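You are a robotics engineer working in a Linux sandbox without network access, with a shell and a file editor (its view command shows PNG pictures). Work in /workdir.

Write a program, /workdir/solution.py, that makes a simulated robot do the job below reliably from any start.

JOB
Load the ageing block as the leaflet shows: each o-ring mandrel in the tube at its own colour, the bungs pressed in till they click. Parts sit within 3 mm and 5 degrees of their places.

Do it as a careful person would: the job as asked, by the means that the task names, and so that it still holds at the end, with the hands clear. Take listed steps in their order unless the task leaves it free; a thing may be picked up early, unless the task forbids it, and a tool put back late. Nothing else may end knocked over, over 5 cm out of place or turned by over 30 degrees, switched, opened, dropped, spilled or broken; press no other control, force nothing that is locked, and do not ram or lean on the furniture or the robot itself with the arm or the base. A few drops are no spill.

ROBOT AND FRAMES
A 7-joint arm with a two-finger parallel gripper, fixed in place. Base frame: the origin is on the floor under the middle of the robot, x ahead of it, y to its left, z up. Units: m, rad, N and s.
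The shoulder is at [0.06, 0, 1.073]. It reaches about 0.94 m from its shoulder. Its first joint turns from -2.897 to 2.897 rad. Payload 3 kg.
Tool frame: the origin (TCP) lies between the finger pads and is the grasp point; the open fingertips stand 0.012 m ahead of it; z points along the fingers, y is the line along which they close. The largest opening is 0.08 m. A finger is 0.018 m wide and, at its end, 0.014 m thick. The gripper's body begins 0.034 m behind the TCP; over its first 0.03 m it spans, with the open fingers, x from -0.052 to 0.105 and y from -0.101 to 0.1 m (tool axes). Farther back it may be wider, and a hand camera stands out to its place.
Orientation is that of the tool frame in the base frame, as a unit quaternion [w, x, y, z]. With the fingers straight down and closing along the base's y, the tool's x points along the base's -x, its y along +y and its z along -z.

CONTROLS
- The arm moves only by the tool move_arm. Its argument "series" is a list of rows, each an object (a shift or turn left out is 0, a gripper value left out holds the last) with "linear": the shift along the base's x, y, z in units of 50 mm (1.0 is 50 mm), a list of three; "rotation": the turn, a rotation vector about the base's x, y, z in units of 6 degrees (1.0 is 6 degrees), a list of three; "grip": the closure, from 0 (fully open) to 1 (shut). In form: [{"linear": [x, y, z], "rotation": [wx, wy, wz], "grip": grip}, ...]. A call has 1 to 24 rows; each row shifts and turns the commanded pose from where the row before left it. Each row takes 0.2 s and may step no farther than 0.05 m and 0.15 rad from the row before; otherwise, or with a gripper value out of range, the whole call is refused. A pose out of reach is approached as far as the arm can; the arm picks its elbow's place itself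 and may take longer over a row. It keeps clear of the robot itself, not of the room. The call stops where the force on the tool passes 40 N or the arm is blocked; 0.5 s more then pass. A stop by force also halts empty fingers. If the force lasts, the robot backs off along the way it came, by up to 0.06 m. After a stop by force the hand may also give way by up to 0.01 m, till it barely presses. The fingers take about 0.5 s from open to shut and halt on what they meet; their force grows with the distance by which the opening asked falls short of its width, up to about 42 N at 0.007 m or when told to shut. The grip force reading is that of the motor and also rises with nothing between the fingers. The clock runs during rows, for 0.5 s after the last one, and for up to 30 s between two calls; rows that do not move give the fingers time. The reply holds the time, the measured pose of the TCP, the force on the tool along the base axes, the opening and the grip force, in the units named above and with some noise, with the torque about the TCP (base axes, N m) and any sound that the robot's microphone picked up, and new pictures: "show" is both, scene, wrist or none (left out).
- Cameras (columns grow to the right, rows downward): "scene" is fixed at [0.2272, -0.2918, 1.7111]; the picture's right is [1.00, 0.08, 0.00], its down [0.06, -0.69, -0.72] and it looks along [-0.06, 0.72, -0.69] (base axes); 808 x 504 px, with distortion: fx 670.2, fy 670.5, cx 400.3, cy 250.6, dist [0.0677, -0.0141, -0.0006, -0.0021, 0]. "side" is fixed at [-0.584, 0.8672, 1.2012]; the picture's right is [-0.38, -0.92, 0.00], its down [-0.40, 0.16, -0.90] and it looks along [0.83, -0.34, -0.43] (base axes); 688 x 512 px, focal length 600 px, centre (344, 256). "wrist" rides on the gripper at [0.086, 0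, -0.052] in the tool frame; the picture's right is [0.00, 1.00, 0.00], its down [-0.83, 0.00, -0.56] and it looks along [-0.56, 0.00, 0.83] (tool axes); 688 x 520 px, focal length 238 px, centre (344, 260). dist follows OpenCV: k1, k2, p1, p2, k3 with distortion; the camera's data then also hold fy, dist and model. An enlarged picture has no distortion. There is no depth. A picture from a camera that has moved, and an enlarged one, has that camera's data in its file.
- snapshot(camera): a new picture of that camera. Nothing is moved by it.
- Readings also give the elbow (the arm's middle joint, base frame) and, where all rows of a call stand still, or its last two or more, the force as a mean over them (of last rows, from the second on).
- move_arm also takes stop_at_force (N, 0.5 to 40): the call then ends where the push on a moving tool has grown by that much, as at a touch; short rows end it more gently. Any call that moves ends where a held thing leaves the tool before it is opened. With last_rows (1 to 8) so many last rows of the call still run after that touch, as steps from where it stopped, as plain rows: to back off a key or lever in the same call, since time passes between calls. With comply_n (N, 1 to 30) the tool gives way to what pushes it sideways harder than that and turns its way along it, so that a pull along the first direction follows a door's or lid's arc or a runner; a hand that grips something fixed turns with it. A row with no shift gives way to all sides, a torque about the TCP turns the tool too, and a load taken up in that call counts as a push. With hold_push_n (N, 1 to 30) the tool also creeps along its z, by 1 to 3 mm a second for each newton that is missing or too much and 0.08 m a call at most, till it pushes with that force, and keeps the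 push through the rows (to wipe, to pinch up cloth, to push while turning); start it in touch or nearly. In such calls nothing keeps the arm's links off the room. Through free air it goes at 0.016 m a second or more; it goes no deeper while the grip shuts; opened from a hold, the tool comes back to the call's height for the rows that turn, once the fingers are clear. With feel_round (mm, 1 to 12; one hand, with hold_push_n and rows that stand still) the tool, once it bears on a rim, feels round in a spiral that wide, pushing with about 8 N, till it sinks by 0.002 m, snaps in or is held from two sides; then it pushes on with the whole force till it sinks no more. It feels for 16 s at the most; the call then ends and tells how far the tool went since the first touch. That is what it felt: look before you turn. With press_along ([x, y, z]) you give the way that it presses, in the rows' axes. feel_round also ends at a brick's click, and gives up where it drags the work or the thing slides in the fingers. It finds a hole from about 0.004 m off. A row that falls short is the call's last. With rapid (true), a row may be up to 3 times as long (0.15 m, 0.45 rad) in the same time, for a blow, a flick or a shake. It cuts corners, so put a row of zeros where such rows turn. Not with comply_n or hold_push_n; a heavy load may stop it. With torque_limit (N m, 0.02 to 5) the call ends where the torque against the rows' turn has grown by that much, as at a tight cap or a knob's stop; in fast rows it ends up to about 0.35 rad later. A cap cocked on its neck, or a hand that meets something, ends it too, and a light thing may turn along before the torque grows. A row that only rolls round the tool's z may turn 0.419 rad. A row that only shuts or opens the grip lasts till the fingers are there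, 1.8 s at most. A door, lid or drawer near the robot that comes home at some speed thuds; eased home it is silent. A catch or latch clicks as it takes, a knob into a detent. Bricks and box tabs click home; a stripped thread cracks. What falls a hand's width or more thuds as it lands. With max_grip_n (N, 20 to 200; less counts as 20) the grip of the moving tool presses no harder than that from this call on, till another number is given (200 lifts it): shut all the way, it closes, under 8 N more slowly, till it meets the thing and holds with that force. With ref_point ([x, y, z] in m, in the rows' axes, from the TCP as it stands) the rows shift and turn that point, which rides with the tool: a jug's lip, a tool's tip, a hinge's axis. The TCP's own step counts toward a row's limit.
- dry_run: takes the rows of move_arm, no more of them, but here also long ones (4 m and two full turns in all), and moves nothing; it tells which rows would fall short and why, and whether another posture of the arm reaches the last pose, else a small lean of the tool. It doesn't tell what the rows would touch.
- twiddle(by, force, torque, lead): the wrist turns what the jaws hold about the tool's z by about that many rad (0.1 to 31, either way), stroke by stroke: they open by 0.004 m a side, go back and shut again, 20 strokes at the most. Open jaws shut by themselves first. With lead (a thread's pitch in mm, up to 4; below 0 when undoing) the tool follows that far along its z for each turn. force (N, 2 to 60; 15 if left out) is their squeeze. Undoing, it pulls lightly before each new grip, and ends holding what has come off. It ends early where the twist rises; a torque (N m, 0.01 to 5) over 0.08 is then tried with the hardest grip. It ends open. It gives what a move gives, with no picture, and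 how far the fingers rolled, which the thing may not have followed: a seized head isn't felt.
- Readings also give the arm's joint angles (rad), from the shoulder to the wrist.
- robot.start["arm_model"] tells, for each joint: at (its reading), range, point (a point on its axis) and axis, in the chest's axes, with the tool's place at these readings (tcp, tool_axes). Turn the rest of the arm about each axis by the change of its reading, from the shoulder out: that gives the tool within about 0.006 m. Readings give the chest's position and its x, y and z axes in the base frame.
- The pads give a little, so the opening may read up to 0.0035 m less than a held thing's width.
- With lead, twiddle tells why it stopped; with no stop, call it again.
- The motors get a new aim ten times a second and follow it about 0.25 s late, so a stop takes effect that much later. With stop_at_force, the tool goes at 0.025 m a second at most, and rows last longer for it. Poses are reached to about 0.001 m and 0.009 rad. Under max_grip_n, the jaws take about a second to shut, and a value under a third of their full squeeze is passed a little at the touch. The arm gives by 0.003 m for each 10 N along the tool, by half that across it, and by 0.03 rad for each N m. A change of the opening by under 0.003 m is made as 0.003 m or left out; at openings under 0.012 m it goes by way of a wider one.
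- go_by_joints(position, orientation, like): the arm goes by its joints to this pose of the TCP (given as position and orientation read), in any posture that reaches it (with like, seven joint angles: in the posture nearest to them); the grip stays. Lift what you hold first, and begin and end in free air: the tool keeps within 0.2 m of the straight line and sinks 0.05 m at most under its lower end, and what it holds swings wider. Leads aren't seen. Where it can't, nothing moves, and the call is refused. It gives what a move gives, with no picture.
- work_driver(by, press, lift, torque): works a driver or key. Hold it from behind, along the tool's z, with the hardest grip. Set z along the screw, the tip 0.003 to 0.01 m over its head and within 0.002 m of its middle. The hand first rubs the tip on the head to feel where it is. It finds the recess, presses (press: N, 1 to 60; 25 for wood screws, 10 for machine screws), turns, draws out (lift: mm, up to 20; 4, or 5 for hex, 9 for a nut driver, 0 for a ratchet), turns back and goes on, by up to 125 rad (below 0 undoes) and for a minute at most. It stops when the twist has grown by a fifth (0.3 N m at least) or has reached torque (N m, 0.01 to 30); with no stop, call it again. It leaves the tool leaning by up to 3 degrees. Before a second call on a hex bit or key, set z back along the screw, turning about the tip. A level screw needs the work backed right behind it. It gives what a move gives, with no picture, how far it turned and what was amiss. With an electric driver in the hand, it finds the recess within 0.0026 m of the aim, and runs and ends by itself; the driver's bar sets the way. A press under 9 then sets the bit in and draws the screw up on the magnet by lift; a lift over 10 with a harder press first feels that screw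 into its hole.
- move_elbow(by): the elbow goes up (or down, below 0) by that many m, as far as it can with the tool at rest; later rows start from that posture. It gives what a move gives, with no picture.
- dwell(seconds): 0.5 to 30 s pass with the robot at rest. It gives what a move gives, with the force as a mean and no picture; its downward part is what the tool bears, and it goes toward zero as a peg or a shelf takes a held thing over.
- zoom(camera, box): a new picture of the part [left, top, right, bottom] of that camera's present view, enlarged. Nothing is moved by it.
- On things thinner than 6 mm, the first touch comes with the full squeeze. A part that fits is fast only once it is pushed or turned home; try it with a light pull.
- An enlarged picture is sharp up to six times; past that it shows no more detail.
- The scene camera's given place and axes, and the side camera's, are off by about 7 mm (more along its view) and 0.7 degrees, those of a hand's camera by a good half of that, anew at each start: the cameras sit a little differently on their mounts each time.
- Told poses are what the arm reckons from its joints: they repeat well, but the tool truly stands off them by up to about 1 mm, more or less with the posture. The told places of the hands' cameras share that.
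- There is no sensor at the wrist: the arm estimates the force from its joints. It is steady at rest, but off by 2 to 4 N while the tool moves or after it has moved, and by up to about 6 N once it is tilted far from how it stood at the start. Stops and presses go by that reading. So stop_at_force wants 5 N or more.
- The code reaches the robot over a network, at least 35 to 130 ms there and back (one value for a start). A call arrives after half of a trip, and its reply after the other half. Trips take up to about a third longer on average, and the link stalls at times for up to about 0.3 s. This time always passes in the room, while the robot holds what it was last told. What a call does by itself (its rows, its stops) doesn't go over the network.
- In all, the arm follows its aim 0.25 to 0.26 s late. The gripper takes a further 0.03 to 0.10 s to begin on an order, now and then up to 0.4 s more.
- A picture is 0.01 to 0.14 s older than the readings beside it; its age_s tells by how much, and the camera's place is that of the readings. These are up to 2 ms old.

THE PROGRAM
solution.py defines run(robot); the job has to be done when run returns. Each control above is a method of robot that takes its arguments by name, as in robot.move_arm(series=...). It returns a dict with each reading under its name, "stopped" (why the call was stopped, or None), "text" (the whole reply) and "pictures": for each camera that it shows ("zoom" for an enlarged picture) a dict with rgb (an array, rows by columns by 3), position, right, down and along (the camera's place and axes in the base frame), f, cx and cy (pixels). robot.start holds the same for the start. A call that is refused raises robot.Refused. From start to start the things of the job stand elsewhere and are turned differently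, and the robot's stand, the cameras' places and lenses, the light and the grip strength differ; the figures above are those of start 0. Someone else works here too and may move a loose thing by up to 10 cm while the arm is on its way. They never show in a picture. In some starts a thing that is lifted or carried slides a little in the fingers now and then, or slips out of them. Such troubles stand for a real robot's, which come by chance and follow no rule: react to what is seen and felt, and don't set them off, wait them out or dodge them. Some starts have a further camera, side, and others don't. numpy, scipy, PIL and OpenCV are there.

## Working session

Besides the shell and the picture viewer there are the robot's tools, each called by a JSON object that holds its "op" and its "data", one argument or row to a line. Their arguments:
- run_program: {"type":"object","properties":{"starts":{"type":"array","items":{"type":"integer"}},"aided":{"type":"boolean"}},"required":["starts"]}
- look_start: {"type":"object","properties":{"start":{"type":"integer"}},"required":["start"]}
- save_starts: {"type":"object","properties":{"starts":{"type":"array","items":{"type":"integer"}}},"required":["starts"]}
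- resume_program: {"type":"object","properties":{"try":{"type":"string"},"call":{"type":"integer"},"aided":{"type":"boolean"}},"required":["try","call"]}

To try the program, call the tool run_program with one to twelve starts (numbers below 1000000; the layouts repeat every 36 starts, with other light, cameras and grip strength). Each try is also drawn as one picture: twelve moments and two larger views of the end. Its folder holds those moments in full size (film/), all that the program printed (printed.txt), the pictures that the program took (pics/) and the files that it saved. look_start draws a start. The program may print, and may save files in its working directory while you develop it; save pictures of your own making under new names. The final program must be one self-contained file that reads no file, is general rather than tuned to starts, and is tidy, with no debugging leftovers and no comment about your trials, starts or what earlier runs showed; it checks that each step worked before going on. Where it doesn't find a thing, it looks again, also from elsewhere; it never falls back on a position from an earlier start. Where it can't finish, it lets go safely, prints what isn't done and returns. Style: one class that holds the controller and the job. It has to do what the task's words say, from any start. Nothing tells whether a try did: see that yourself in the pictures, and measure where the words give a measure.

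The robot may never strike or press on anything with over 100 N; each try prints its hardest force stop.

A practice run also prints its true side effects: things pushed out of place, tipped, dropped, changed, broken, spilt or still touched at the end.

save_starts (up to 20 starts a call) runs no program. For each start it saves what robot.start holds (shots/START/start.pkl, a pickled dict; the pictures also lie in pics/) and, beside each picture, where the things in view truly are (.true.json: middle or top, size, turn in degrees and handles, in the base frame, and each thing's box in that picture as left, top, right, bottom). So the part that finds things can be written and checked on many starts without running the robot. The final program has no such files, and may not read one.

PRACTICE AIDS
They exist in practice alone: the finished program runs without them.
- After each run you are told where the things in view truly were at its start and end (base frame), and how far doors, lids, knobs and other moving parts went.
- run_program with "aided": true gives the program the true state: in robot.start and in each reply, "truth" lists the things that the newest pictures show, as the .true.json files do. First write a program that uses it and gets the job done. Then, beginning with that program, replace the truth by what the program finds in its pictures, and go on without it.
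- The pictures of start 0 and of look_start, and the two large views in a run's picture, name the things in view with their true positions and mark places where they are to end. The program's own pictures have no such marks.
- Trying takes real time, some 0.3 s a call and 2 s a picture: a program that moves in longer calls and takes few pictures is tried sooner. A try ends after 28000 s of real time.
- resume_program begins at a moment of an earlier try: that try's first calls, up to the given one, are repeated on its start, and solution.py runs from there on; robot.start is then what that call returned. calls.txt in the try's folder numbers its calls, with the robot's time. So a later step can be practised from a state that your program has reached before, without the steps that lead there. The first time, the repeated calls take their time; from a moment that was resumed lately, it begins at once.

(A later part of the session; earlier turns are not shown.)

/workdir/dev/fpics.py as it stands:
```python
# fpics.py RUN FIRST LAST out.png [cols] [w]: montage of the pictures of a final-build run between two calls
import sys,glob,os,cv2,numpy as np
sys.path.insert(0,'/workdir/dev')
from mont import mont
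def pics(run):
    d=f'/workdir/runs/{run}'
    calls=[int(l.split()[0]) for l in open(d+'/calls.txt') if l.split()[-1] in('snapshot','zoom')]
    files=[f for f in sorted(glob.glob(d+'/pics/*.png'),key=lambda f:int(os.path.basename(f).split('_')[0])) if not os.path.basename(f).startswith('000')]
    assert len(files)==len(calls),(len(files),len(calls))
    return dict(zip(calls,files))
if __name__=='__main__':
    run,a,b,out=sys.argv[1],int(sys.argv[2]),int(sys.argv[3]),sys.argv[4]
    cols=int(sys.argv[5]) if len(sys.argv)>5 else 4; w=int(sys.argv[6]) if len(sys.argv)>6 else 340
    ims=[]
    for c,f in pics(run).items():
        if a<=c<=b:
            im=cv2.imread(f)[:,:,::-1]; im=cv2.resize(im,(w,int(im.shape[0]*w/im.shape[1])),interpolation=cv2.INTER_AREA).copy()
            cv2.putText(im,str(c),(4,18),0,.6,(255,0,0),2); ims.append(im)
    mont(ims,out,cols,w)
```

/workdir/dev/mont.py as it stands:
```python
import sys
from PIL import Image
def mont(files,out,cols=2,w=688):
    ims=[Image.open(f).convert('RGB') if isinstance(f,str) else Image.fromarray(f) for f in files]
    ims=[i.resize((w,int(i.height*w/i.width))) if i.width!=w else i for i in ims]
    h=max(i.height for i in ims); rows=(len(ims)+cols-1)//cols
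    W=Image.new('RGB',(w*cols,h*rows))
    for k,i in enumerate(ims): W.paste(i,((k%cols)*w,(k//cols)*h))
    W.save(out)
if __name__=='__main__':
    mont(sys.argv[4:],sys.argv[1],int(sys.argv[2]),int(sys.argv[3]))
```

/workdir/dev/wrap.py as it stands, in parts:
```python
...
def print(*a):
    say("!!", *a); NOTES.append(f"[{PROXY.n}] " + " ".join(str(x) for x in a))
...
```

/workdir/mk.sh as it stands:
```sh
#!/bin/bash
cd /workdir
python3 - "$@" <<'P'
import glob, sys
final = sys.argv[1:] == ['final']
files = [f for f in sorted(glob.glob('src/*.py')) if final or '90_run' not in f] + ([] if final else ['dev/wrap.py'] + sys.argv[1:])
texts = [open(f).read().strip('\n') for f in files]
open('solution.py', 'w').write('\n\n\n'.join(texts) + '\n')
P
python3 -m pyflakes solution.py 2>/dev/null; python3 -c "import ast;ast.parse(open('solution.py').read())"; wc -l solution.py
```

View /tmp/a.png

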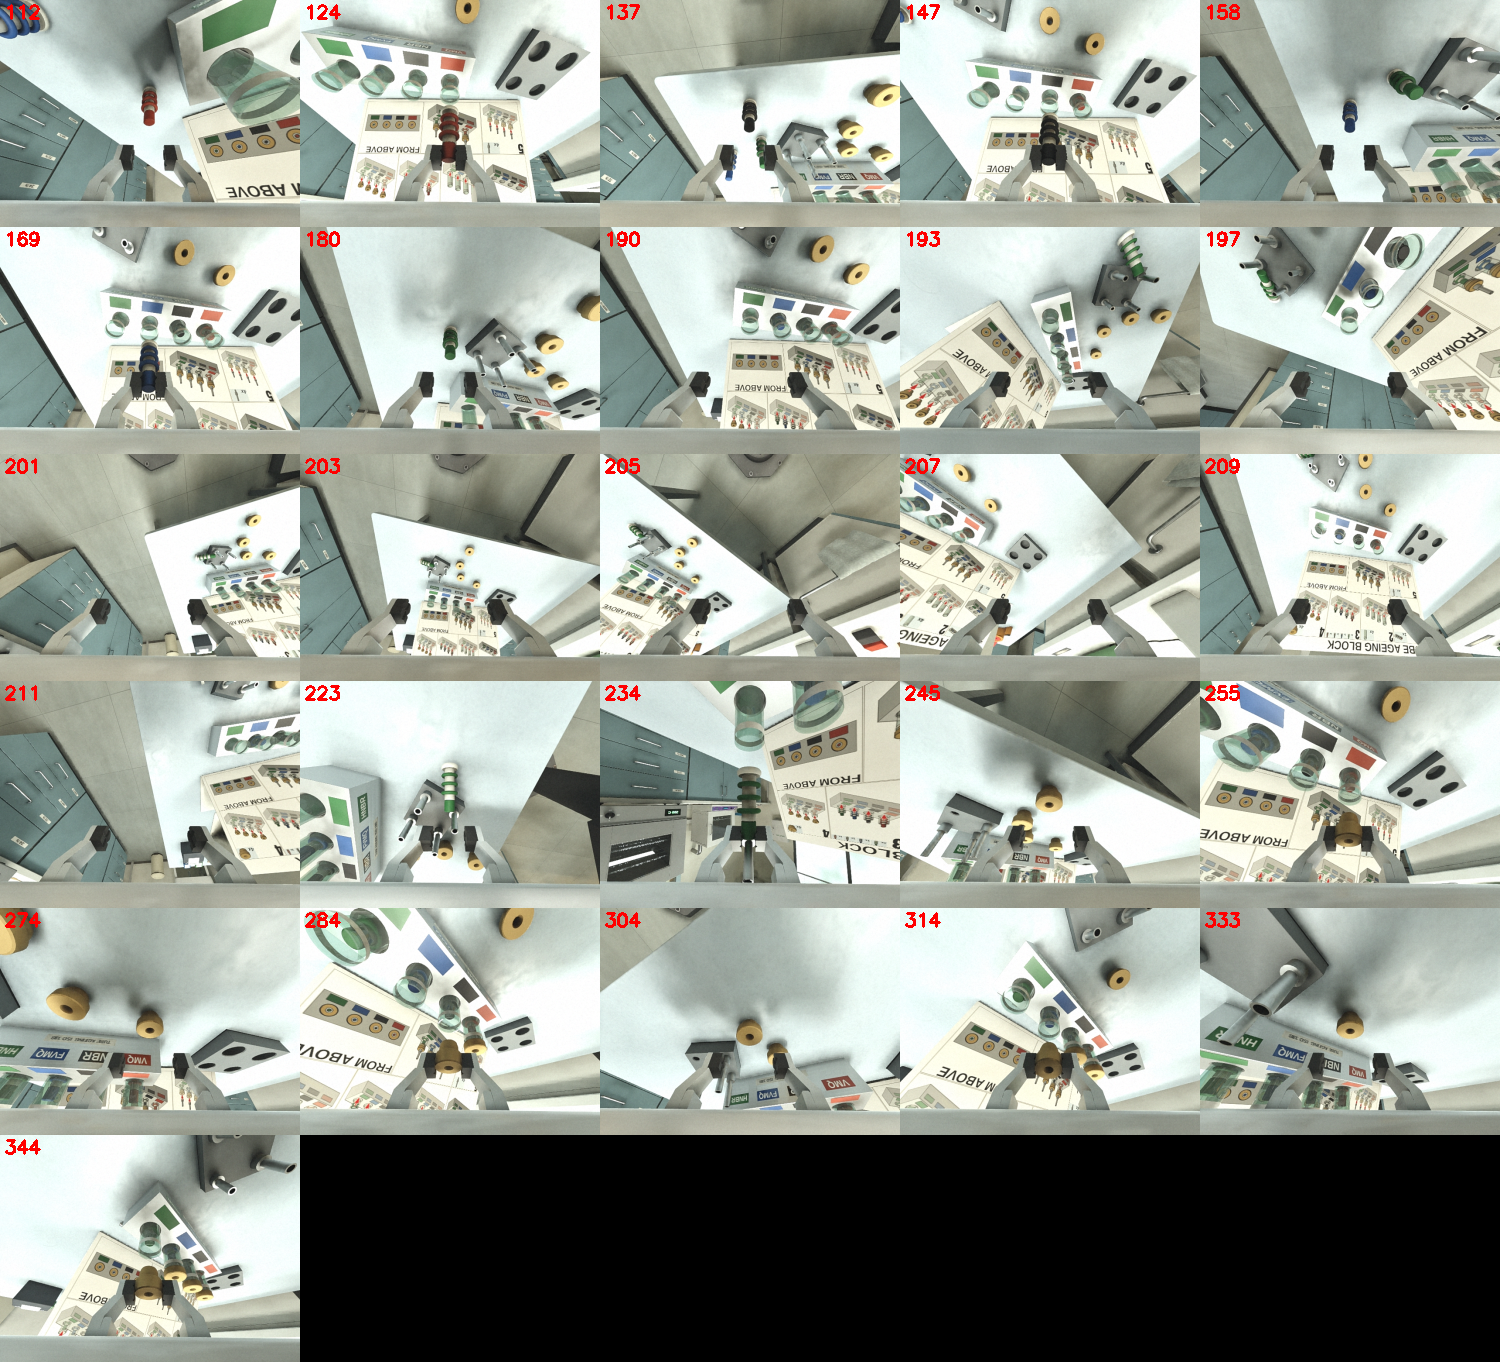

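```bash
cd /workdir && python3 dev/fpics.py 075_start254 223 243 /tmp/a.png 3 450; cat src/35_hand.py src/55_plan.py
```

```text
def make_box(pose, low, high):
    """A box by its corners in the frame of a pose; with rows of corners, several boxes."""
    return Record(pose=pose, low=np.array(low, float), high=np.array(high, float))


def hand_box(tool, opening, rows=slice(None)):
    """The hand as boxes, or some of them. The fingers come last."""
    gap = opening / 2 / MM
    boxes = np.array([
        [(-22, -102, -75), (22, 102, -34)],
        [(-33, -102, -122), (33, 102, -75)],
        [(-53, -18, -88), (-22, 18, -41)],
        [(65, -22, -88), (117, 22, -40)],
        [(22, -8, -102), (75, 8, -68)],
        [(-80, -85, -260), (80, 85, -104)],
        [(-11, gap, -34), (11, gap + 27, -14)],
        [(-11, -gap - 27, -34), (11, -gap, -14)],
        [(-10, gap, -14), (10, gap + 19, -5)],
        [(-10, -gap - 19, -14), (10, -gap, -5)],
        [(-9, gap, -5), (9, gap + 14, 12)],
        [(-9, -gap - 14, -5), (9, -gap, 12)],
    ]) * MM
    return make_box(tool, boxes[rows, 0], boxes[rows, 1])


def tip_box(tool, opening):
    return hand_box(tool, opening, slice(-2, None))


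def hand_view(picture, tool, opening, mount):
    """A view of the hand camera, placed by the tool's pose and the calibrated mount."""
    view = make_view(picture)
    view.tool, view.opening, view.told_axes = tool, opening, view.axes
    aim_view(view, mount)
    return view


def aim_view(view, mount):
    view.eye = apply(view.tool, CAMERA_MOUNT + mount[:3])
    view.axes = Rotation.from_rotvec(mount[3:]).as_matrix() @ view.told_axes


def hidden_by(view, box, points):
    """Which points have the box between them and the eye."""
    to_box = np.linalg.inv(box.pose)
    eye = apply(to_box, view.eye)
    rays = (apply(to_box, points) - eye)[..., None, :]
    rays = np.where(np.abs(rays) < 1e-9, 1e-9, rays)
    first, second = (box.low - eye) / rays, (box.high - eye) / rays
    enter, leave = np.minimum(first, second).max(-1), np.maximum(first, second).min(-1)
    return ((enter < leave) & (enter > 0) & (enter < 1)).any(-1)


def hidden_by_hand(view, points):
    if view.tool is None:
        return np.zeros(points.shape[:-1], bool)
    hand = hand_box(view.tool, view.opening + 3 * MM, [0, 6, 7, 8, 9, 10, 11])
    return hidden_by(view, make_box(view.tool, hand.low - 1 * MM, hand.high + 1 * MM), points)




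def box_points(box, step, margin=0.0):
    """Points all over a box that is grown by a margin."""
    low, high = box.low - margin, box.high + margin
    points = lattice(*[np.linspace(a, b, int(np.ceil((b - a) / step)) + 1) for a, b in zip(low, high)])
    return apply(box.pose, points[(np.isclose(points, low) | np.isclose(points, high)).any(1)])


@functools.cache
def hull_points(kind):
    """Points all round a part, in its own frame."""
    length = KINDS[kind].length
    rings = [[[0.0, 0.0, length]]]
    for height in np.linspace(0, length, int(length / (6 * MM)) + 2):
        row = round(height * 1e4) + 10
        radius = section(kind)[max(row - 25, 0): row + 25].any(0).nonzero()[0].max() * 1e-4 + 0.3 * MM
        rings.append(heading(np.arange(12) * 30 * DEG) * radius + UP * height)
    return np.concatenate(rings)


def height_over(box, floor):
    """How far boxes stay over a level."""
    middles = apply(box.pose, (box.low + box.high) / 2)
    return (middles[:, 2] - (box.high - box.low) / 2 @ np.abs(box.pose[2, :3])).min() - floor


def clearance(box, points):
    """How far boxes stay from the points, up to 30 mm; negative with one inside."""
    local = apply(np.linalg.inv(box.pose), points)
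    local = local[((local > box.low.min(0) - 0.03) & (local < box.high.max(0) + 0.03)).all(1)][:, None]
    return np.maximum(box.low - local, local - box.high).max(-1).min(initial=0.03)


def stretch(tool):
    """How far the wrist is from the shoulder."""
    offset = apply(tool, [0, 0, -WRIST_BEHIND]) - SHOULDER
    return np.hypot(offset @ tool[:3, 2], np.linalg.norm(np.cross(offset, tool[:3, 2])) - WRIST_ASIDE)


def wrist_turn(tool):
    """How far the camera is turned from the robot's side, within the range of the last joint."""
    return wrap(yaw_of(tool) - bearing(tool[:3, 3]) - np.mean(WRIST_RANGE)) + np.mean(WRIST_RANGE)


def facing(position, turn=0.0, lean=0.0):
    """The tool's pose at a position, with the camera turned that far from the robot's side."""
    return make_pose(position, tool_axes(bearing(position) + np.pi + turn, lean))


def pose_cost(tool, opening, obstacles, floor):
    """How awkward a pose is for the arm; infinite where it can't be reached or the hand doesn't fit."""
    turn = wrist_turn(tool)
    if not (WRIST_RANGE[0] < turn < WRIST_RANGE[1] and stretch(tool) < WRIST_REACH and tool[2, 2] < -0.45):
        return np.inf
    hand = hand_box(tool, opening)
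    room = clearance(hand, obstacles)
    if min(room, height_over(hand, floor)) < 1 * MM:
        return np.inf
    return (6 * ramp(room, 12 * MM, 0) ** 2 + (turn / (150 * DEG)) ** 2 + 8 * (1 + tool[2, 2])
            + 1.5 * ramp(stretch(tool), WRIST_REACH - 0.04, WRIST_REACH)
            + 4 * ramp(stretch(raised(tool, 0.06)), WRIST_NEAREST + 0.02, WRIST_NEAREST - 0.02))


def cheapest(options):
    """Those of the options, each beginning with its cost, that can be had at all, cheapest first."""
    return sorted((option for option in options if option[0] < np.inf), key=lambda option: option[0])


def off_floor(tool, floor):
    """The tool's pose, raised as far as needed for the fingertips to clear a level."""
    return raised(tool, max(0.0, 1.5 * MM - height_over(tip_box(tool, 0.0), floor)))


def grasps(part, lean, floor, tight=False):
    """The tool's poses that have a part's top end between the pads, flat against them, with the tool leaning so far.

    In a tight place the fingers may also take a lying part elsewhere, less deep, askew, rolled or by its two ends.
    """
    model, axis, lying = KINDS[part.kind], part.pose[:3, 2], is_lying(part.pose)
    ways = [(15 * MM if tilt_of(part.pose) > 135 * DEG else model.hold, 0.0, 0.0, 0.0)]
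    if tight and lying:
        ways = lattice(np.linspace(model.length + 3 * MM, 3 * MM, 7), np.array([0, 5, 9]) * MM,
                       np.array([0, 15, -15]) * DEG, np.array([0, 20, -20]) * DEG)
    tools = []
    for (hold, shallow, skew, roll), yaw in itertools.product(ways, np.arange(0, 360, 180 if lying else 10) * DEG):
        axes = Rotation.from_rotvec(axis * roll).as_matrix() @ tool_axes(yaw_of(part.pose) + yaw + skew, lean)
        tips = np.abs(axis @ axes) @ [FINGER_WIDTH / 2, 0, FINGERTIP]
        tool = make_pose(axis_point(part, hold - FINGERTIP + tips) - axes[:, 2] * shallow, axes)
        if lying or abs(axis @ axes[:, 1]) < np.sin(ASKEW):
            tools.append(tool if shallow else off_floor(tool, floor))
    return tools + (end_grasps(part, lean, floor) if tight and lying else [])


def end_grasps(part, lean, floor):
    """The tool's poses that have a lying part's two ends between the fingertips."""
    tools = []
    for side, aside in itertools.product((-90 * DEG, 90 * DEG), np.array([0, 3, 5]) * MM * np.sign(lean)):
        yaw = yaw_of(part.pose) + side
        axes, tips = tool_axes(yaw, lean), middle_of(part) + heading(yaw) * aside - UP * 8 * MM
        tools.append(off_floor(make_pose(tips - axes[:, 2] * FINGERTIP, axes), floor))
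    return tools


def width_between(tool, points):
    """How far the fingers have to be open to pass over the points of a part."""
    local = np.abs(apply(np.linalg.inv(tool), points) + [0, 0, FINGERTIP])
    return 2 * local[(local[:, 0] < FINGER_WIDTH / 2 + 1 * MM) & (local[:, 2] < 2 * FINGERTIP), 1].max(initial=0.0)


def line(start, goal, step):
    """Poses along the straight way between two poses that are turned alike, or nearly."""
    shift, turn = goal[:3, 3] - start[:3, 3], Rotation.from_matrix(goal[:3, :3] @ start[:3, :3].T).as_rotvec()
    count = int(max(np.linalg.norm(shift) / step, np.linalg.norm(turn) / ROW_TURN)) + 1
    return list(shifted(start, start[:3, 3], np.arange(1, count + 1)[:, None] / count * np.r_[shift, turn]))


def arc(start, goal, step):
    """Poses along a way that swings round the robot and keeps the last joint within its range."""
    ends = np.array([[*polar(pose[:3, 3])[::-1], pose[2, 3], wrist_turn(pose)] for pose in (start, goal)])
    leans = [Rotation.from_matrix(facing(pose[:3, 3], wrist_turn(pose))[:3, :3].T @ pose[:3, :3]).as_rotvec()
             for pose in (start, goal)]
    change = ends[1] - ends[0]
    length = np.linalg.norm(change[:3] * [1, ends[:, 0].max(), 1])
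    turn = np.hypot(change[1] + change[3], np.linalg.norm(leans[1] - leans[0]))
    poses = []
    for share in np.linspace(0, 1, int(max(length / step, turn / ROW_TURN)) + 2)[1:]:
        radius, angle, height, turn = ends[0] + share * change
        position = SHOULDER * [1, 1, 0] + heading(angle) * radius + UP * height
        poses.append(facing(position, turn) @ make_pose([0, 0, 0], leans[0] + share * (leans[1] - leans[0])))
    return poses


def rows_along(start, poses):
    """The rows of move_arm that lead through the poses."""
    return [{"linear": ((pose[:3, 3] - last[:3, 3]) / (50 * MM)).tolist(),
             "rotation": (Rotation.from_matrix(pose[:3, :3] @ last[:3, :3].T).as_rotvec() / (6 * DEG)).tolist()}
            for last, pose in zip([start] + poses, poses)]
```

View /tmp/a.png

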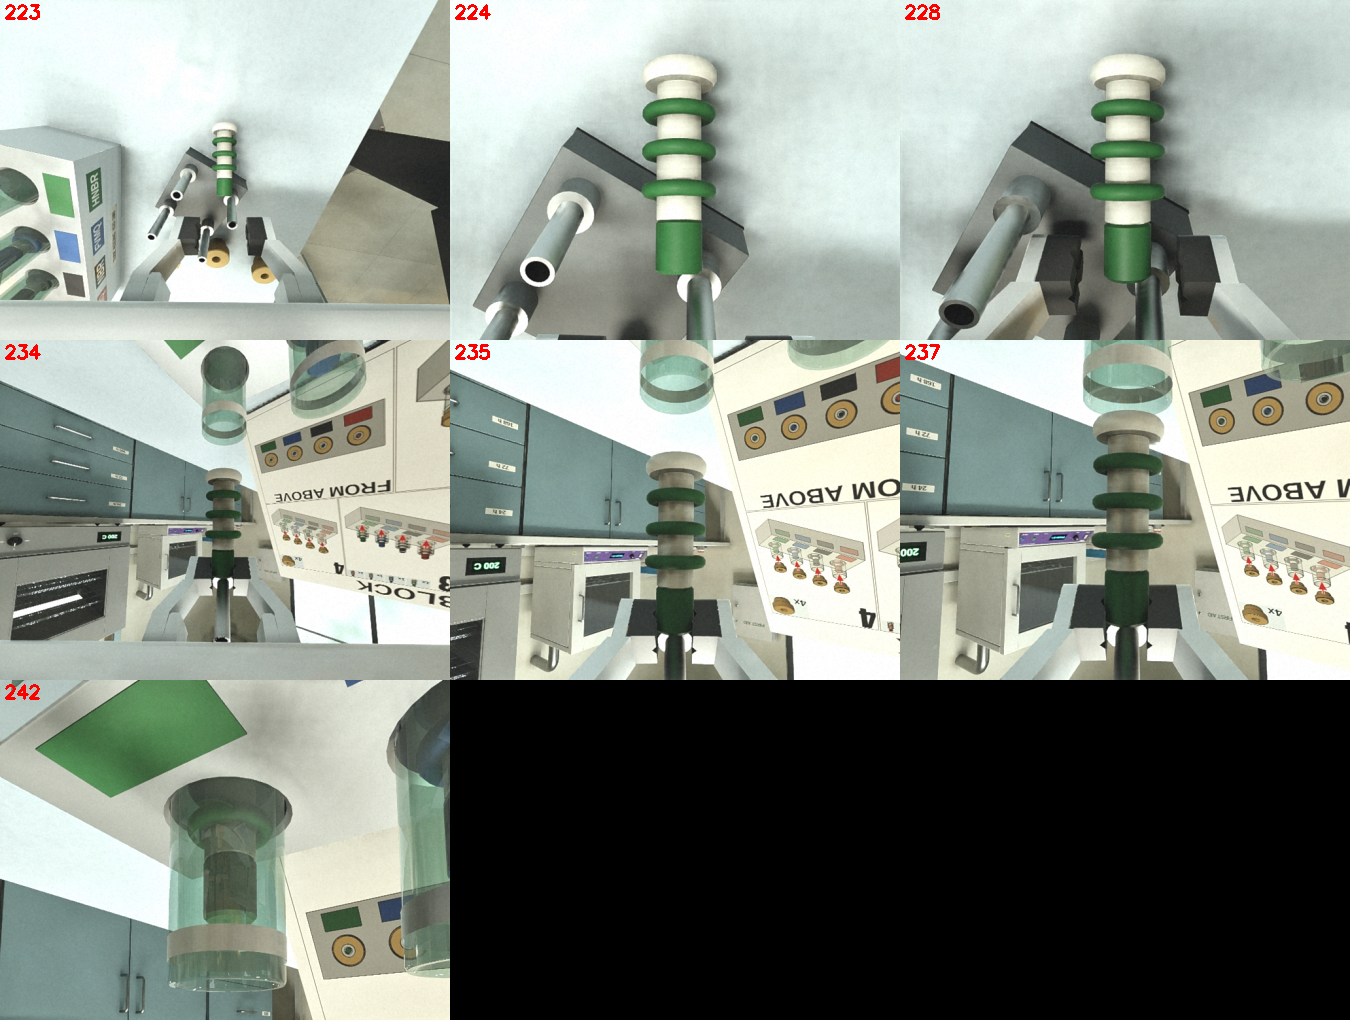

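```bash
cd /workdir && awk '$1>255 && $1<345' runs/075_start252/calls.txt | awk '{printf "%s %s %s; ",$1,$2,substr($4,1,6)}'; echo; python3 dev/fpics.py 075_start252 275 335 /tmp/a.png 4 360
```

```text
256 369.3 zoom; 257 370.8 move_a; 258 370.9 dry_ru; 259 375.3 move_a; 260 375.4 snapsh; 261 375.5 zoom; 262 378.4 move_a; 263 378.4 zoom; 264 380.4 move_a; 265 381.6 move_a; 266 383.1 move_a; 267 383.2 dry_ru; 268 383.3 dry_ru; 269 387.1 move_a; 270 388.8 move_a; 271 390.6 move_a; 272 392.4 move_a; 273 393.6 move_a; 274 394.5 move_a; 275 396.3 move_a; 276 396.4 zoom; 277 396.7 dry_ru; 278 402.1 move_a; 279 402.8 move_a; 280 402.9 snapsh; 281 403.0 zoom; 282 404.7 move_a; 283 406.2 move_a; 284 407.4 move_a; 285 407.5 zoom; 286 408.6 move_a; 287 408.7 dry_ru; 288 412.5 move_a; 289 412.6 snapsh; 290 412.7 zoom; 291 415.0 move_a; 292 415.1 zoom; 293 417.1 move_a; 294 418.6 move_a; 295 418.7 dry_ru; 296 418.8 dry_ru; 297 422.6 move_a; 298 424.4 move_a; 299 426.1 move_a; 300 427.9 move_a; 301 429.1 move_a; 302 429.2 zoom; 303 430.9 move_a; 304 434.7 move_a; 305 435.7 move_a; 306 439.5 move_a; 307 441.3 move_a; 308 443.0 move_a; 309 444.8 move_a; 310 446.6 move_a; 311 447.8 move_a; 312 448.7 move_a; 313 450.7 move_a; 314 450.8 zoom; 315 451.1 dry_ru; 316 456.5 move_a; 317 457.9 move_a; 318 457.9 snapsh; 319 458.1 zoom; 320 459.7 move_a; 321 460.9 move_a; 322 462.5 move_a; 323 463.6 move_a; 324 464.8 move_a; 325 464.9 zoom; 326 465.9 move_a; 327 466.1 dry_ru; 328 470.2 move_a; 329 470.3 snapsh; 330 470.4 zoom; 331 472.8 move_a; 332 472.9 zoom; 333 474.7 move_a; 334 476.6 move_a; 335 478.3 move_a; 336 480.1 move_a; 337 481.3 move_a; 338 482.4 move_a; 339 483.6 move_a; 340 483.7 zoom; 341 485.6 move_a; 342 487.4 move_a; 343 489.2 move_a; 344 490.9 move_a; 
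```

View /tmp/a.png

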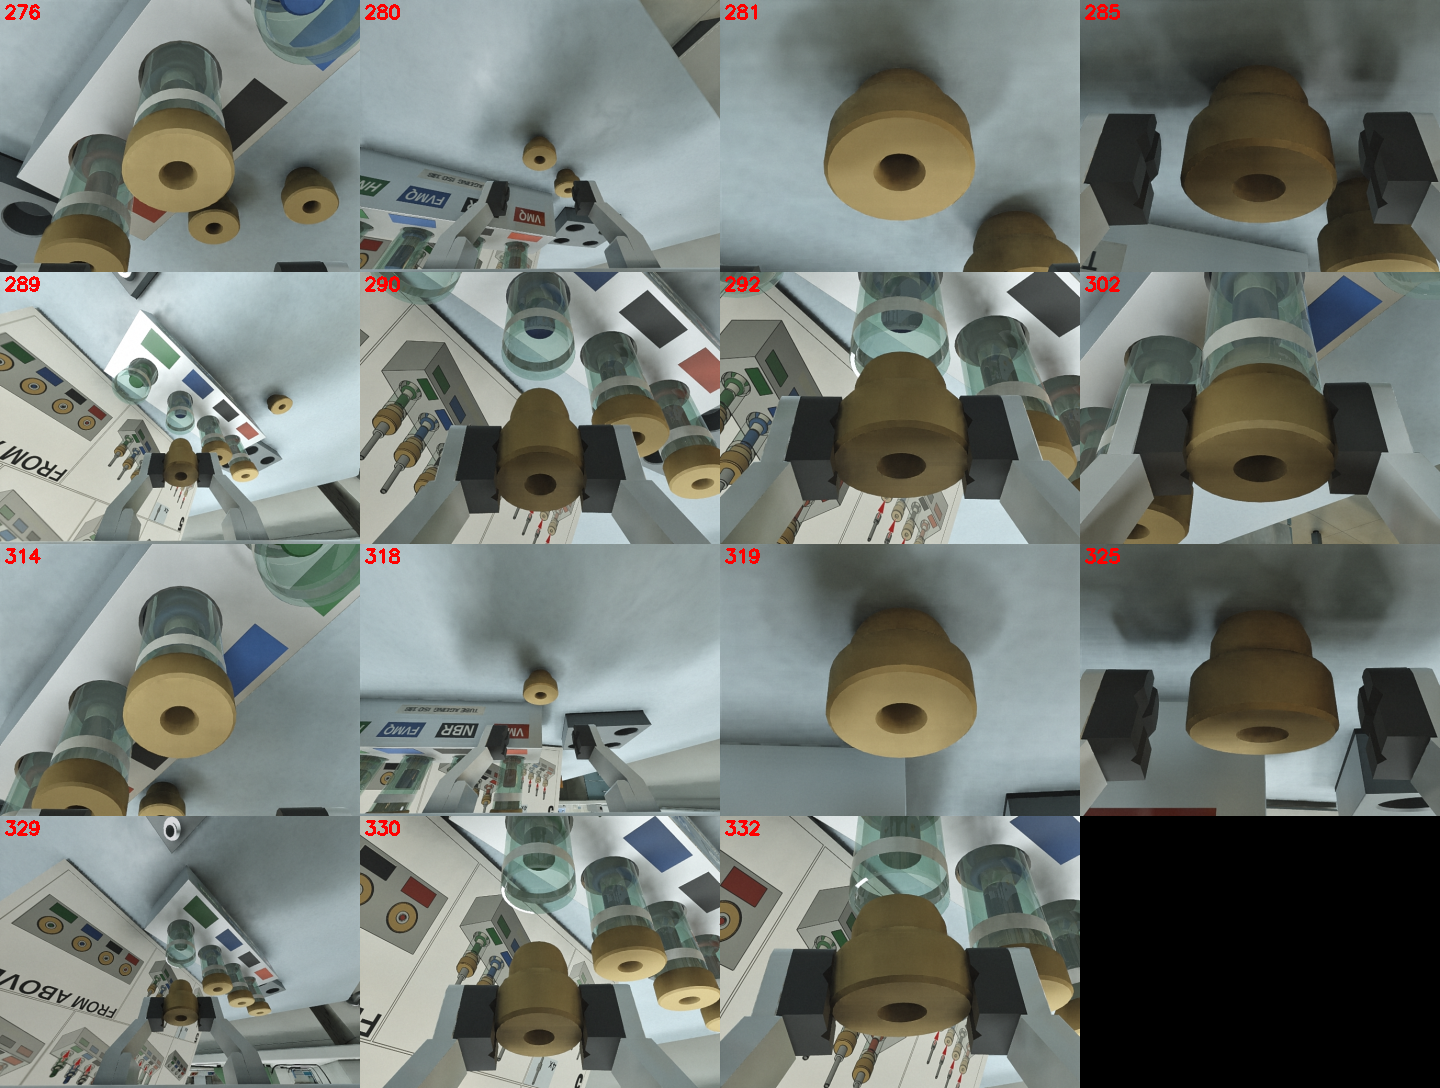

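```bash
cd /workdir && awk '$1>344 && $1<400' runs/075_start252/calls.txt | awk '{printf "%s %s %s; ",$1,$2,substr($4,1,6)}'; echo; python3 dev/fpics.py 075_start252 340 385 /tmp/a.png 4 360
```

```text
345 492.1 move_a; 346 493.3 move_a; 347 494.4 move_a; 348 494.5 zoom; 349 496.4 move_a; 350 498.3 move_a; 351 498.4 dry_ru; 352 498.5 dry_ru; 353 502.3 move_a; 354 504.1 move_a; 355 505.8 move_a; 356 507.6 move_a; 357 508.8 move_a; 358 508.9 zoom; 359 511.2 move_a; 360 515.0 move_a; 361 515.9 move_a; 362 519.9 move_a; 363 521.7 move_a; 364 523.5 move_a; 365 525.2 move_a; 366 527.0 move_a; 367 528.2 move_a; 368 528.2 zoom; 369 530.3 move_a; 370 534.1 move_a; 371 535.0 move_a; 372 538.8 move_a; 373 540.6 move_a; 374 542.4 move_a; 375 544.1 move_a; 376 545.7 move_a; 377 547.5 move_a; 378 548.6 move_a; 379 548.7 zoom; 380 550.6 move_a; 381 556.0 move_a; 382 558.4 move_a; 383 559.6 move_e; 384 559.7 snapsh; 385 562.9 move_a; 386 564.3 move_e; 387 564.3 snapsh; 388 567.5 move_a; 389 568.4 move_e; 390 568.5 snapsh; 391 571.7 move_a; 392 572.6 move_e; 393 572.6 snapsh; 394 576.2 move_a; 395 576.3 snapsh; 396 579.9 move_a; 397 580.0 snapsh; 398 582.6 dry_ru; 399 587.2 move_a; 
```

View /tmp/a.png

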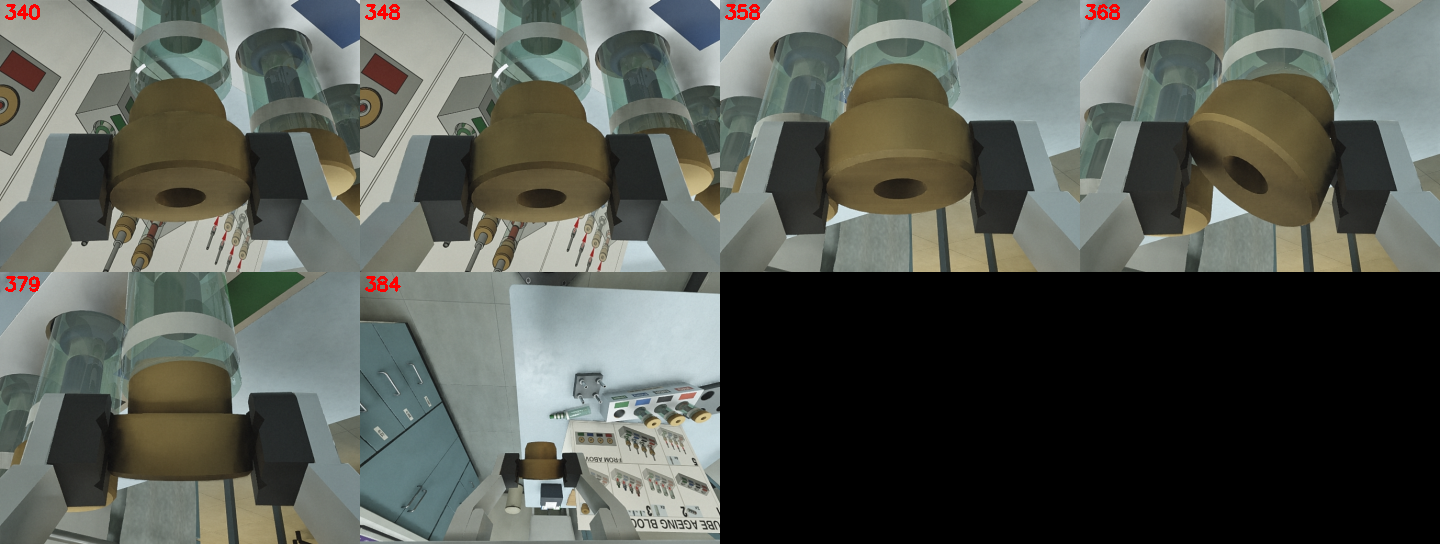

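```bash
cd /workdir
cat > dev/bungstats.py <<'P'
import glob,re,sys,collections
rows=[]
for d in sorted(glob.glob('/workdir/runs/*/detail.txt')):
    run=d.split('/')[-2]
    if run[:3] not in sys.argv[1:]: continue
    cur=None
    for l in open(d):
        m=re.match(r'(\w+) (\d) tilt (\d+) call (\d+).* lean (-?\d+)',l)
        if m:
            cur=dict(run=run,kind=m[1],st=m[2],tilt=int(m[3]),call=m[4],lean=int(m[5]),n8=0,np=0,snap=False,ev=[],z=[]); rows.append(cur)
        elif cur and cur['kind']=='bung':
            m=re.match(r'   pushed (\d+) foot z (\S+).*snapped (\w+)',l)
            if m:
                cur['n8' if m[1]=='8' else 'np']+=1; cur['snap']|=m[3]=='True'; cur['z'].append(float(m[2]))
            if l.startswith('!!'): cur['ev'].append(l[12:].strip())
B=[r for r in rows if r['kind']=='bung']
print(len(B))
by=collections.defaultdict(list)
for r in B: by[abs(r['lean'])].append(r)
for k,v in sorted(by.items()): print('lean',k,'n',len(v),'n8',dict(sorted(collections.Counter(r['n8'] for r in v).items())),'pushes',dict(sorted(collections.Counter(r['np'] for r in v).items())),'setb',sum(bool(r['ev']) for r in v))
for r in B:
    if r['ev'] and 'slipped' not in r['ev'][0] or r['n8']>1 or r['np']>2: print(r['run'],r['st'],'call',r['call'],'tilt',r['tilt'],'lean',r['lean'],'n8',r['n8'],'np',r['np'],r['snap'],r['z'],r['ev'][:2])
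P
python3 dev/bungstats.py 058 061 067 069 074; ./mk.sh
```

```text
241
lean 0 n 199 n8 {0: 194, 1: 4, 8: 1} pushes {0: 8, 1: 132, 2: 50, 3: 7, 4: 2} setb 15
lean 12 n 35 n8 {0: 30, 1: 2, 2: 3} pushes {0: 3, 1: 20, 2: 11, 3: 1} setb 2
lean 24 n 4 n8 {0: 4} pushes {1: 4} setb 0
lean 45 n 2 n8 {0: 2} pushes {1: 1, 3: 1} setb 0
lean 50 n 1 n8 {0: 1} pushes {0: 1} setb 0
058_start189 0 call 198 tilt 0 lean 0 n8 0 np 3 True [3.5, 2.1, -5.9] []
058_start194 3 call 289 tilt 0 lean 0 n8 0 np 0 False [] ["a tube holder isn't where it was."]
058_start197 0 call 204 tilt 0 lean 0 n8 0 np 3 True [3.5, 2.5, -2.3] []
058_start197 1 call 252 tilt 0 lean 0 n8 0 np 3 True [8.2, 4.9, -0.2] ["the bung tipped in the tube's mouth."]
058_start30 2 call 252 tilt 0 lean 0 n8 0 np 4 True [3.1, 2.0, 0.1, -7.7] []
061_start204 3 call 364 tilt 90 lean -45 n8 0 np 3 True [6.1, 3.8, 0.3] []
061_start205 3 call 349 tilt 0 lean 0 n8 0 np 0 False [] ["a bung isn't where it was."]
061_start206 2 call 873 tilt 0 lean 0 n8 8 np 1 True [12.8, 13.6, 12.8, 12.8, 12.7, 13.4, 13.5, 13.7, -1.1] ["the bung won't go in."]
061_start210 3 call 285 tilt 0 lean 12 n8 2 np 1 True [11.1, 10.9, -0.5] []
061_start211 0 call 190 tilt 0 lean 0 n8 0 np 1 False [-8.2] ["the bung tipped in the tube's mouth.", "the red station isn't where it was."]
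067_start212 3 call 326 tilt 0 lean 12 n8 2 np 0 False [11.2, 11.1] ['stopped in row 10: the force on the tool passed its limit at 40 N (the readings are from after the stop); the commanded pose is now the measured one.', "the bung isn't seen in its place."]
067_start212 3 call 370 tilt 0 lean 0 n8 0 np 1 False [7.3] ["the bung tipped in the tube's mouth.", 'stopped in row 2: the force on the tool passed its limit at 46 N (the readings are from after the stop); the commanded pose is now the measured one.']
067_start213 0 call 203 tilt 0 lean 0 n8 0 np 3 True [4.2, 2.2, -6.6] []
067_start218 0 call 203 tilt 0 lean 12 n8 2 np 2 True [13.0, 11.2, 4.5, -0.5] []
067_start220 0 call 193 tilt 0 lean 0 n8 0 np 0 False [] ["a tube holder isn't where it was."]
067_start220 0 call 220 tilt 0 lean 0 n8 0 np 4 False [3.5, 3.1, 3.1, 0.7] ["the bung didn't click."]
069_start224 2 call 264 tilt 0 lean 0 n8 0 np 3 True [1.5, 1.2, -7.4] []
069_start227 1 call 229 tilt 0 lean 0 n8 0 np 2 True [5.5, -0.0] ["the bung tipped in the tube's mouth."]
069_start230 0 call 195 tilt 0 lean 0 n8 0 np 0 False [] ["a bung isn't where it was."]
069_start230 1 call 250 tilt 0 lean 0 n8 0 np 3 True [4.7, 1.6, -4.5] []
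074_start234 2 call 256 tilt 0 lean 0 n8 0 np 2 True [-2.0, -0.8] ["the bung tipped in the tube's mouth."]
074_start236 0 call 197 tilt 0 lean 0 n8 0 np 0 False [] ["a bung isn't where it was."]
074_start242 0 call 243 tilt 0 lean 0 n8 0 np 3 True [4.2, 2.4, -4.4] []
074_start242 3 call 358 tilt 0 lean 12 n8 1 np 3 True [6.2, 5.3, 6.0, 1.6] []
2128 solution.py
```

{"op": "run_program", "data": {
  "starts": [252,253]
}}

```text
start 252: the program ran to its end; ended at 569 s after 410 calls; force stops 0; side effects: none; picture: runs/076_start252/film.png
truly, at the start (base frame, m): ageing block middle [0.205, 0.624, 0.757], turned -33.0 degrees; ageing tube middle [-0.149, 0.755, 0.772], turned 0.0 degrees; ageing tube middle [0.018, 0.573, 0.772], turned -115.0 degrees; ageing tube middle [0.026, 0.82, 0.776], turned 64.0 degrees; ageing tube middle [0.084, 0.793, 0.776], turned 64.0 degrees; o-ring mandrel middle [0.413, 0.41, 0.762], turned 16.0 degrees; o-ring mandrel middle [0.257, 0.331, 0.762], turned 50.0 degrees; o-ring mandrel middle [0.385, 0.358, 0.762], turned -17.0 degrees; o-ring mandrel middle [0.336, 0.336, 0.762], turned 86.0 degrees; vent pipe middle [0.274, 0.464, 0.766], turned 49.0 degrees; vent pipe middle [0.309, 0.434, 0.766], turned 49.0 degrees; vent pipe middle [0.304, 0.499, 0.766], turned 49.0 degrees; vent pipe middle [0.339, 0.469, 0.766], turned 49.0 degrees; bored bung middle [0.087, 0.56, 0.742], turned 27.0 degrees; bored bung middle [0.141, 0.424, 0.742], turned 150.0 degrees; bored bung middle [0.062, 0.617, 0.742], turned -122.0 degrees
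truly, at the end (base frame, m): ageing block middle [0.205, 0.624, 0.757], turned -33.0 degrees; ageing tube middle [0.187, 0.648, 0.787], turned 72.0 degrees; ageing tube middle [0.138, 0.678, 0.787], turned -107.0 degrees; ageing tube middle [0.282, 0.584, 0.787], turned 176.0 degrees; ageing tube middle [0.234, 0.616, 0.787], turned 114.0 degrees; o-ring mandrel middle [0.138, 0.679, 0.781], turned 54.0 degrees; o-ring mandrel middle [0.187, 0.647, 0.781], turned 145.0 degrees; o-ring mandrel middle [0.235, 0.615, 0.781], turned 98.0 degrees; o-ring mandrel middle [0.281, 0.584, 0.781], turned -154.0 degrees; vent pipe middle [0.138, 0.678, 0.856], turned 25.0 degrees; vent pipe middle [0.187, 0.647, 0.856], turned 55.0 degrees; vent pipe middle [0.234, 0.615, 0.856], turned 25.0 degrees; vent pipe middle [0.281, 0.585, 0.856], turned 55.0 degrees; bored bung middle [0.234, 0.616, 0.83], turned -156.0 degrees; bored bung middle [0.138, 0.678, 0.83], turned -107.0 degrees; bored bung middle [0.282, 0.584, 0.83], turned -4.0 degrees

loaded 16 clicked 4 calls 410 real 769

start 253: the program ran to its end; ended at 773 s after 518 calls; force stops 1, the hardest at 40 N; side effects: none; picture: runs/076_start253/film.png
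truly, at the start (base frame, m): ageing block middle [0.256, 0.603, 0.757], turned -40.0 degrees; ageing tube middle [-0.061, 0.652, 0.772], turned 7.0 degrees; ageing tube middle [0.047, 0.6, 0.772], turned 59.0 degrees; ageing tube middle [0.002, 0.779, 0.776], turned 61.0 degrees; ageing tube middle [0.094, 0.776, 0.772], turned 129.0 degrees; o-ring mandrel middle [0.41, 0.512, 0.762], turned 118.0 degrees; o-ring mandrel middle [0.179, 0.432, 0.762], turned -51.0 degrees; o-ring mandrel middle [0.451, 0.439, 0.762], turned -21.0 degrees; o-ring mandrel middle [0.292, 0.323, 0.762], turned 9.0 degrees; vent pipe middle [0.269, 0.415, 0.766], turned 44.0 degrees; vent pipe middle [0.301, 0.381, 0.766], turned 44.0 degrees; vent pipe middle [0.302, 0.446, 0.766], turned 44.0 degrees; vent pipe middle [0.334, 0.413, 0.766], turned 44.0 degrees; bored bung middle [0.174, 0.516, 0.742], turned 101.0 degrees; bored bung middle [0.128, 0.462, 0.742], turned 102.0 degrees; bored bung middle [0.242, 0.463, 0.742], turned -164.0 degrees
truly, at the end (base frame, m): ageing block middle [0.256, 0.603, 0.757], turned -40.0 degrees; ageing tube middle [0.195, 0.664, 0.787], turned 103.0 degrees; ageing tube middle [0.239, 0.628, 0.787], turned 119.0 degrees; ageing tube middle [0.327, 0.556, 0.787], turned -153.0 degrees; ageing tube middle [0.283, 0.592, 0.787], turned -139.0 degrees; o-ring mandrel middle [0.195, 0.663, 0.781], turned -120.0 degrees; o-ring mandrel middle [0.239, 0.628, 0.781], turned 0.0 degrees; o-ring mandrel middle [0.284, 0.592, 0.781], turned 23.0 degrees; o-ring mandrel middle [0.327, 0.556, 0.781], turned -174.0 degrees; vent pipe middle [0.195, 0.664, 0.856], turned 31.0 degrees; vent pipe middle [0.239, 0.628, 0.856], turned 45.0 degrees; vent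 pipe middle [0.283, 0.593, 0.856], turned 18.0 degrees; vent pipe middle [0.327, 0.555, 0.856], turned 78.0 degrees; bored bung middle [0.239, 0.628, 0.83], turned -151.0 degrees; bored bung middle [0.195, 0.664, 0.83], turned -77.0 degrees; bored bung middle [0.327, 0.556, 0.83], turned 117.0 degrees
[168] Setback: the mandrel slipped out of the fingers.
[274] Setback: a tube holder isn't where it was.
[453] Setback: the pipe slipped out of the fingers.
loaded 16 clicked 4 calls 518 real 903
```

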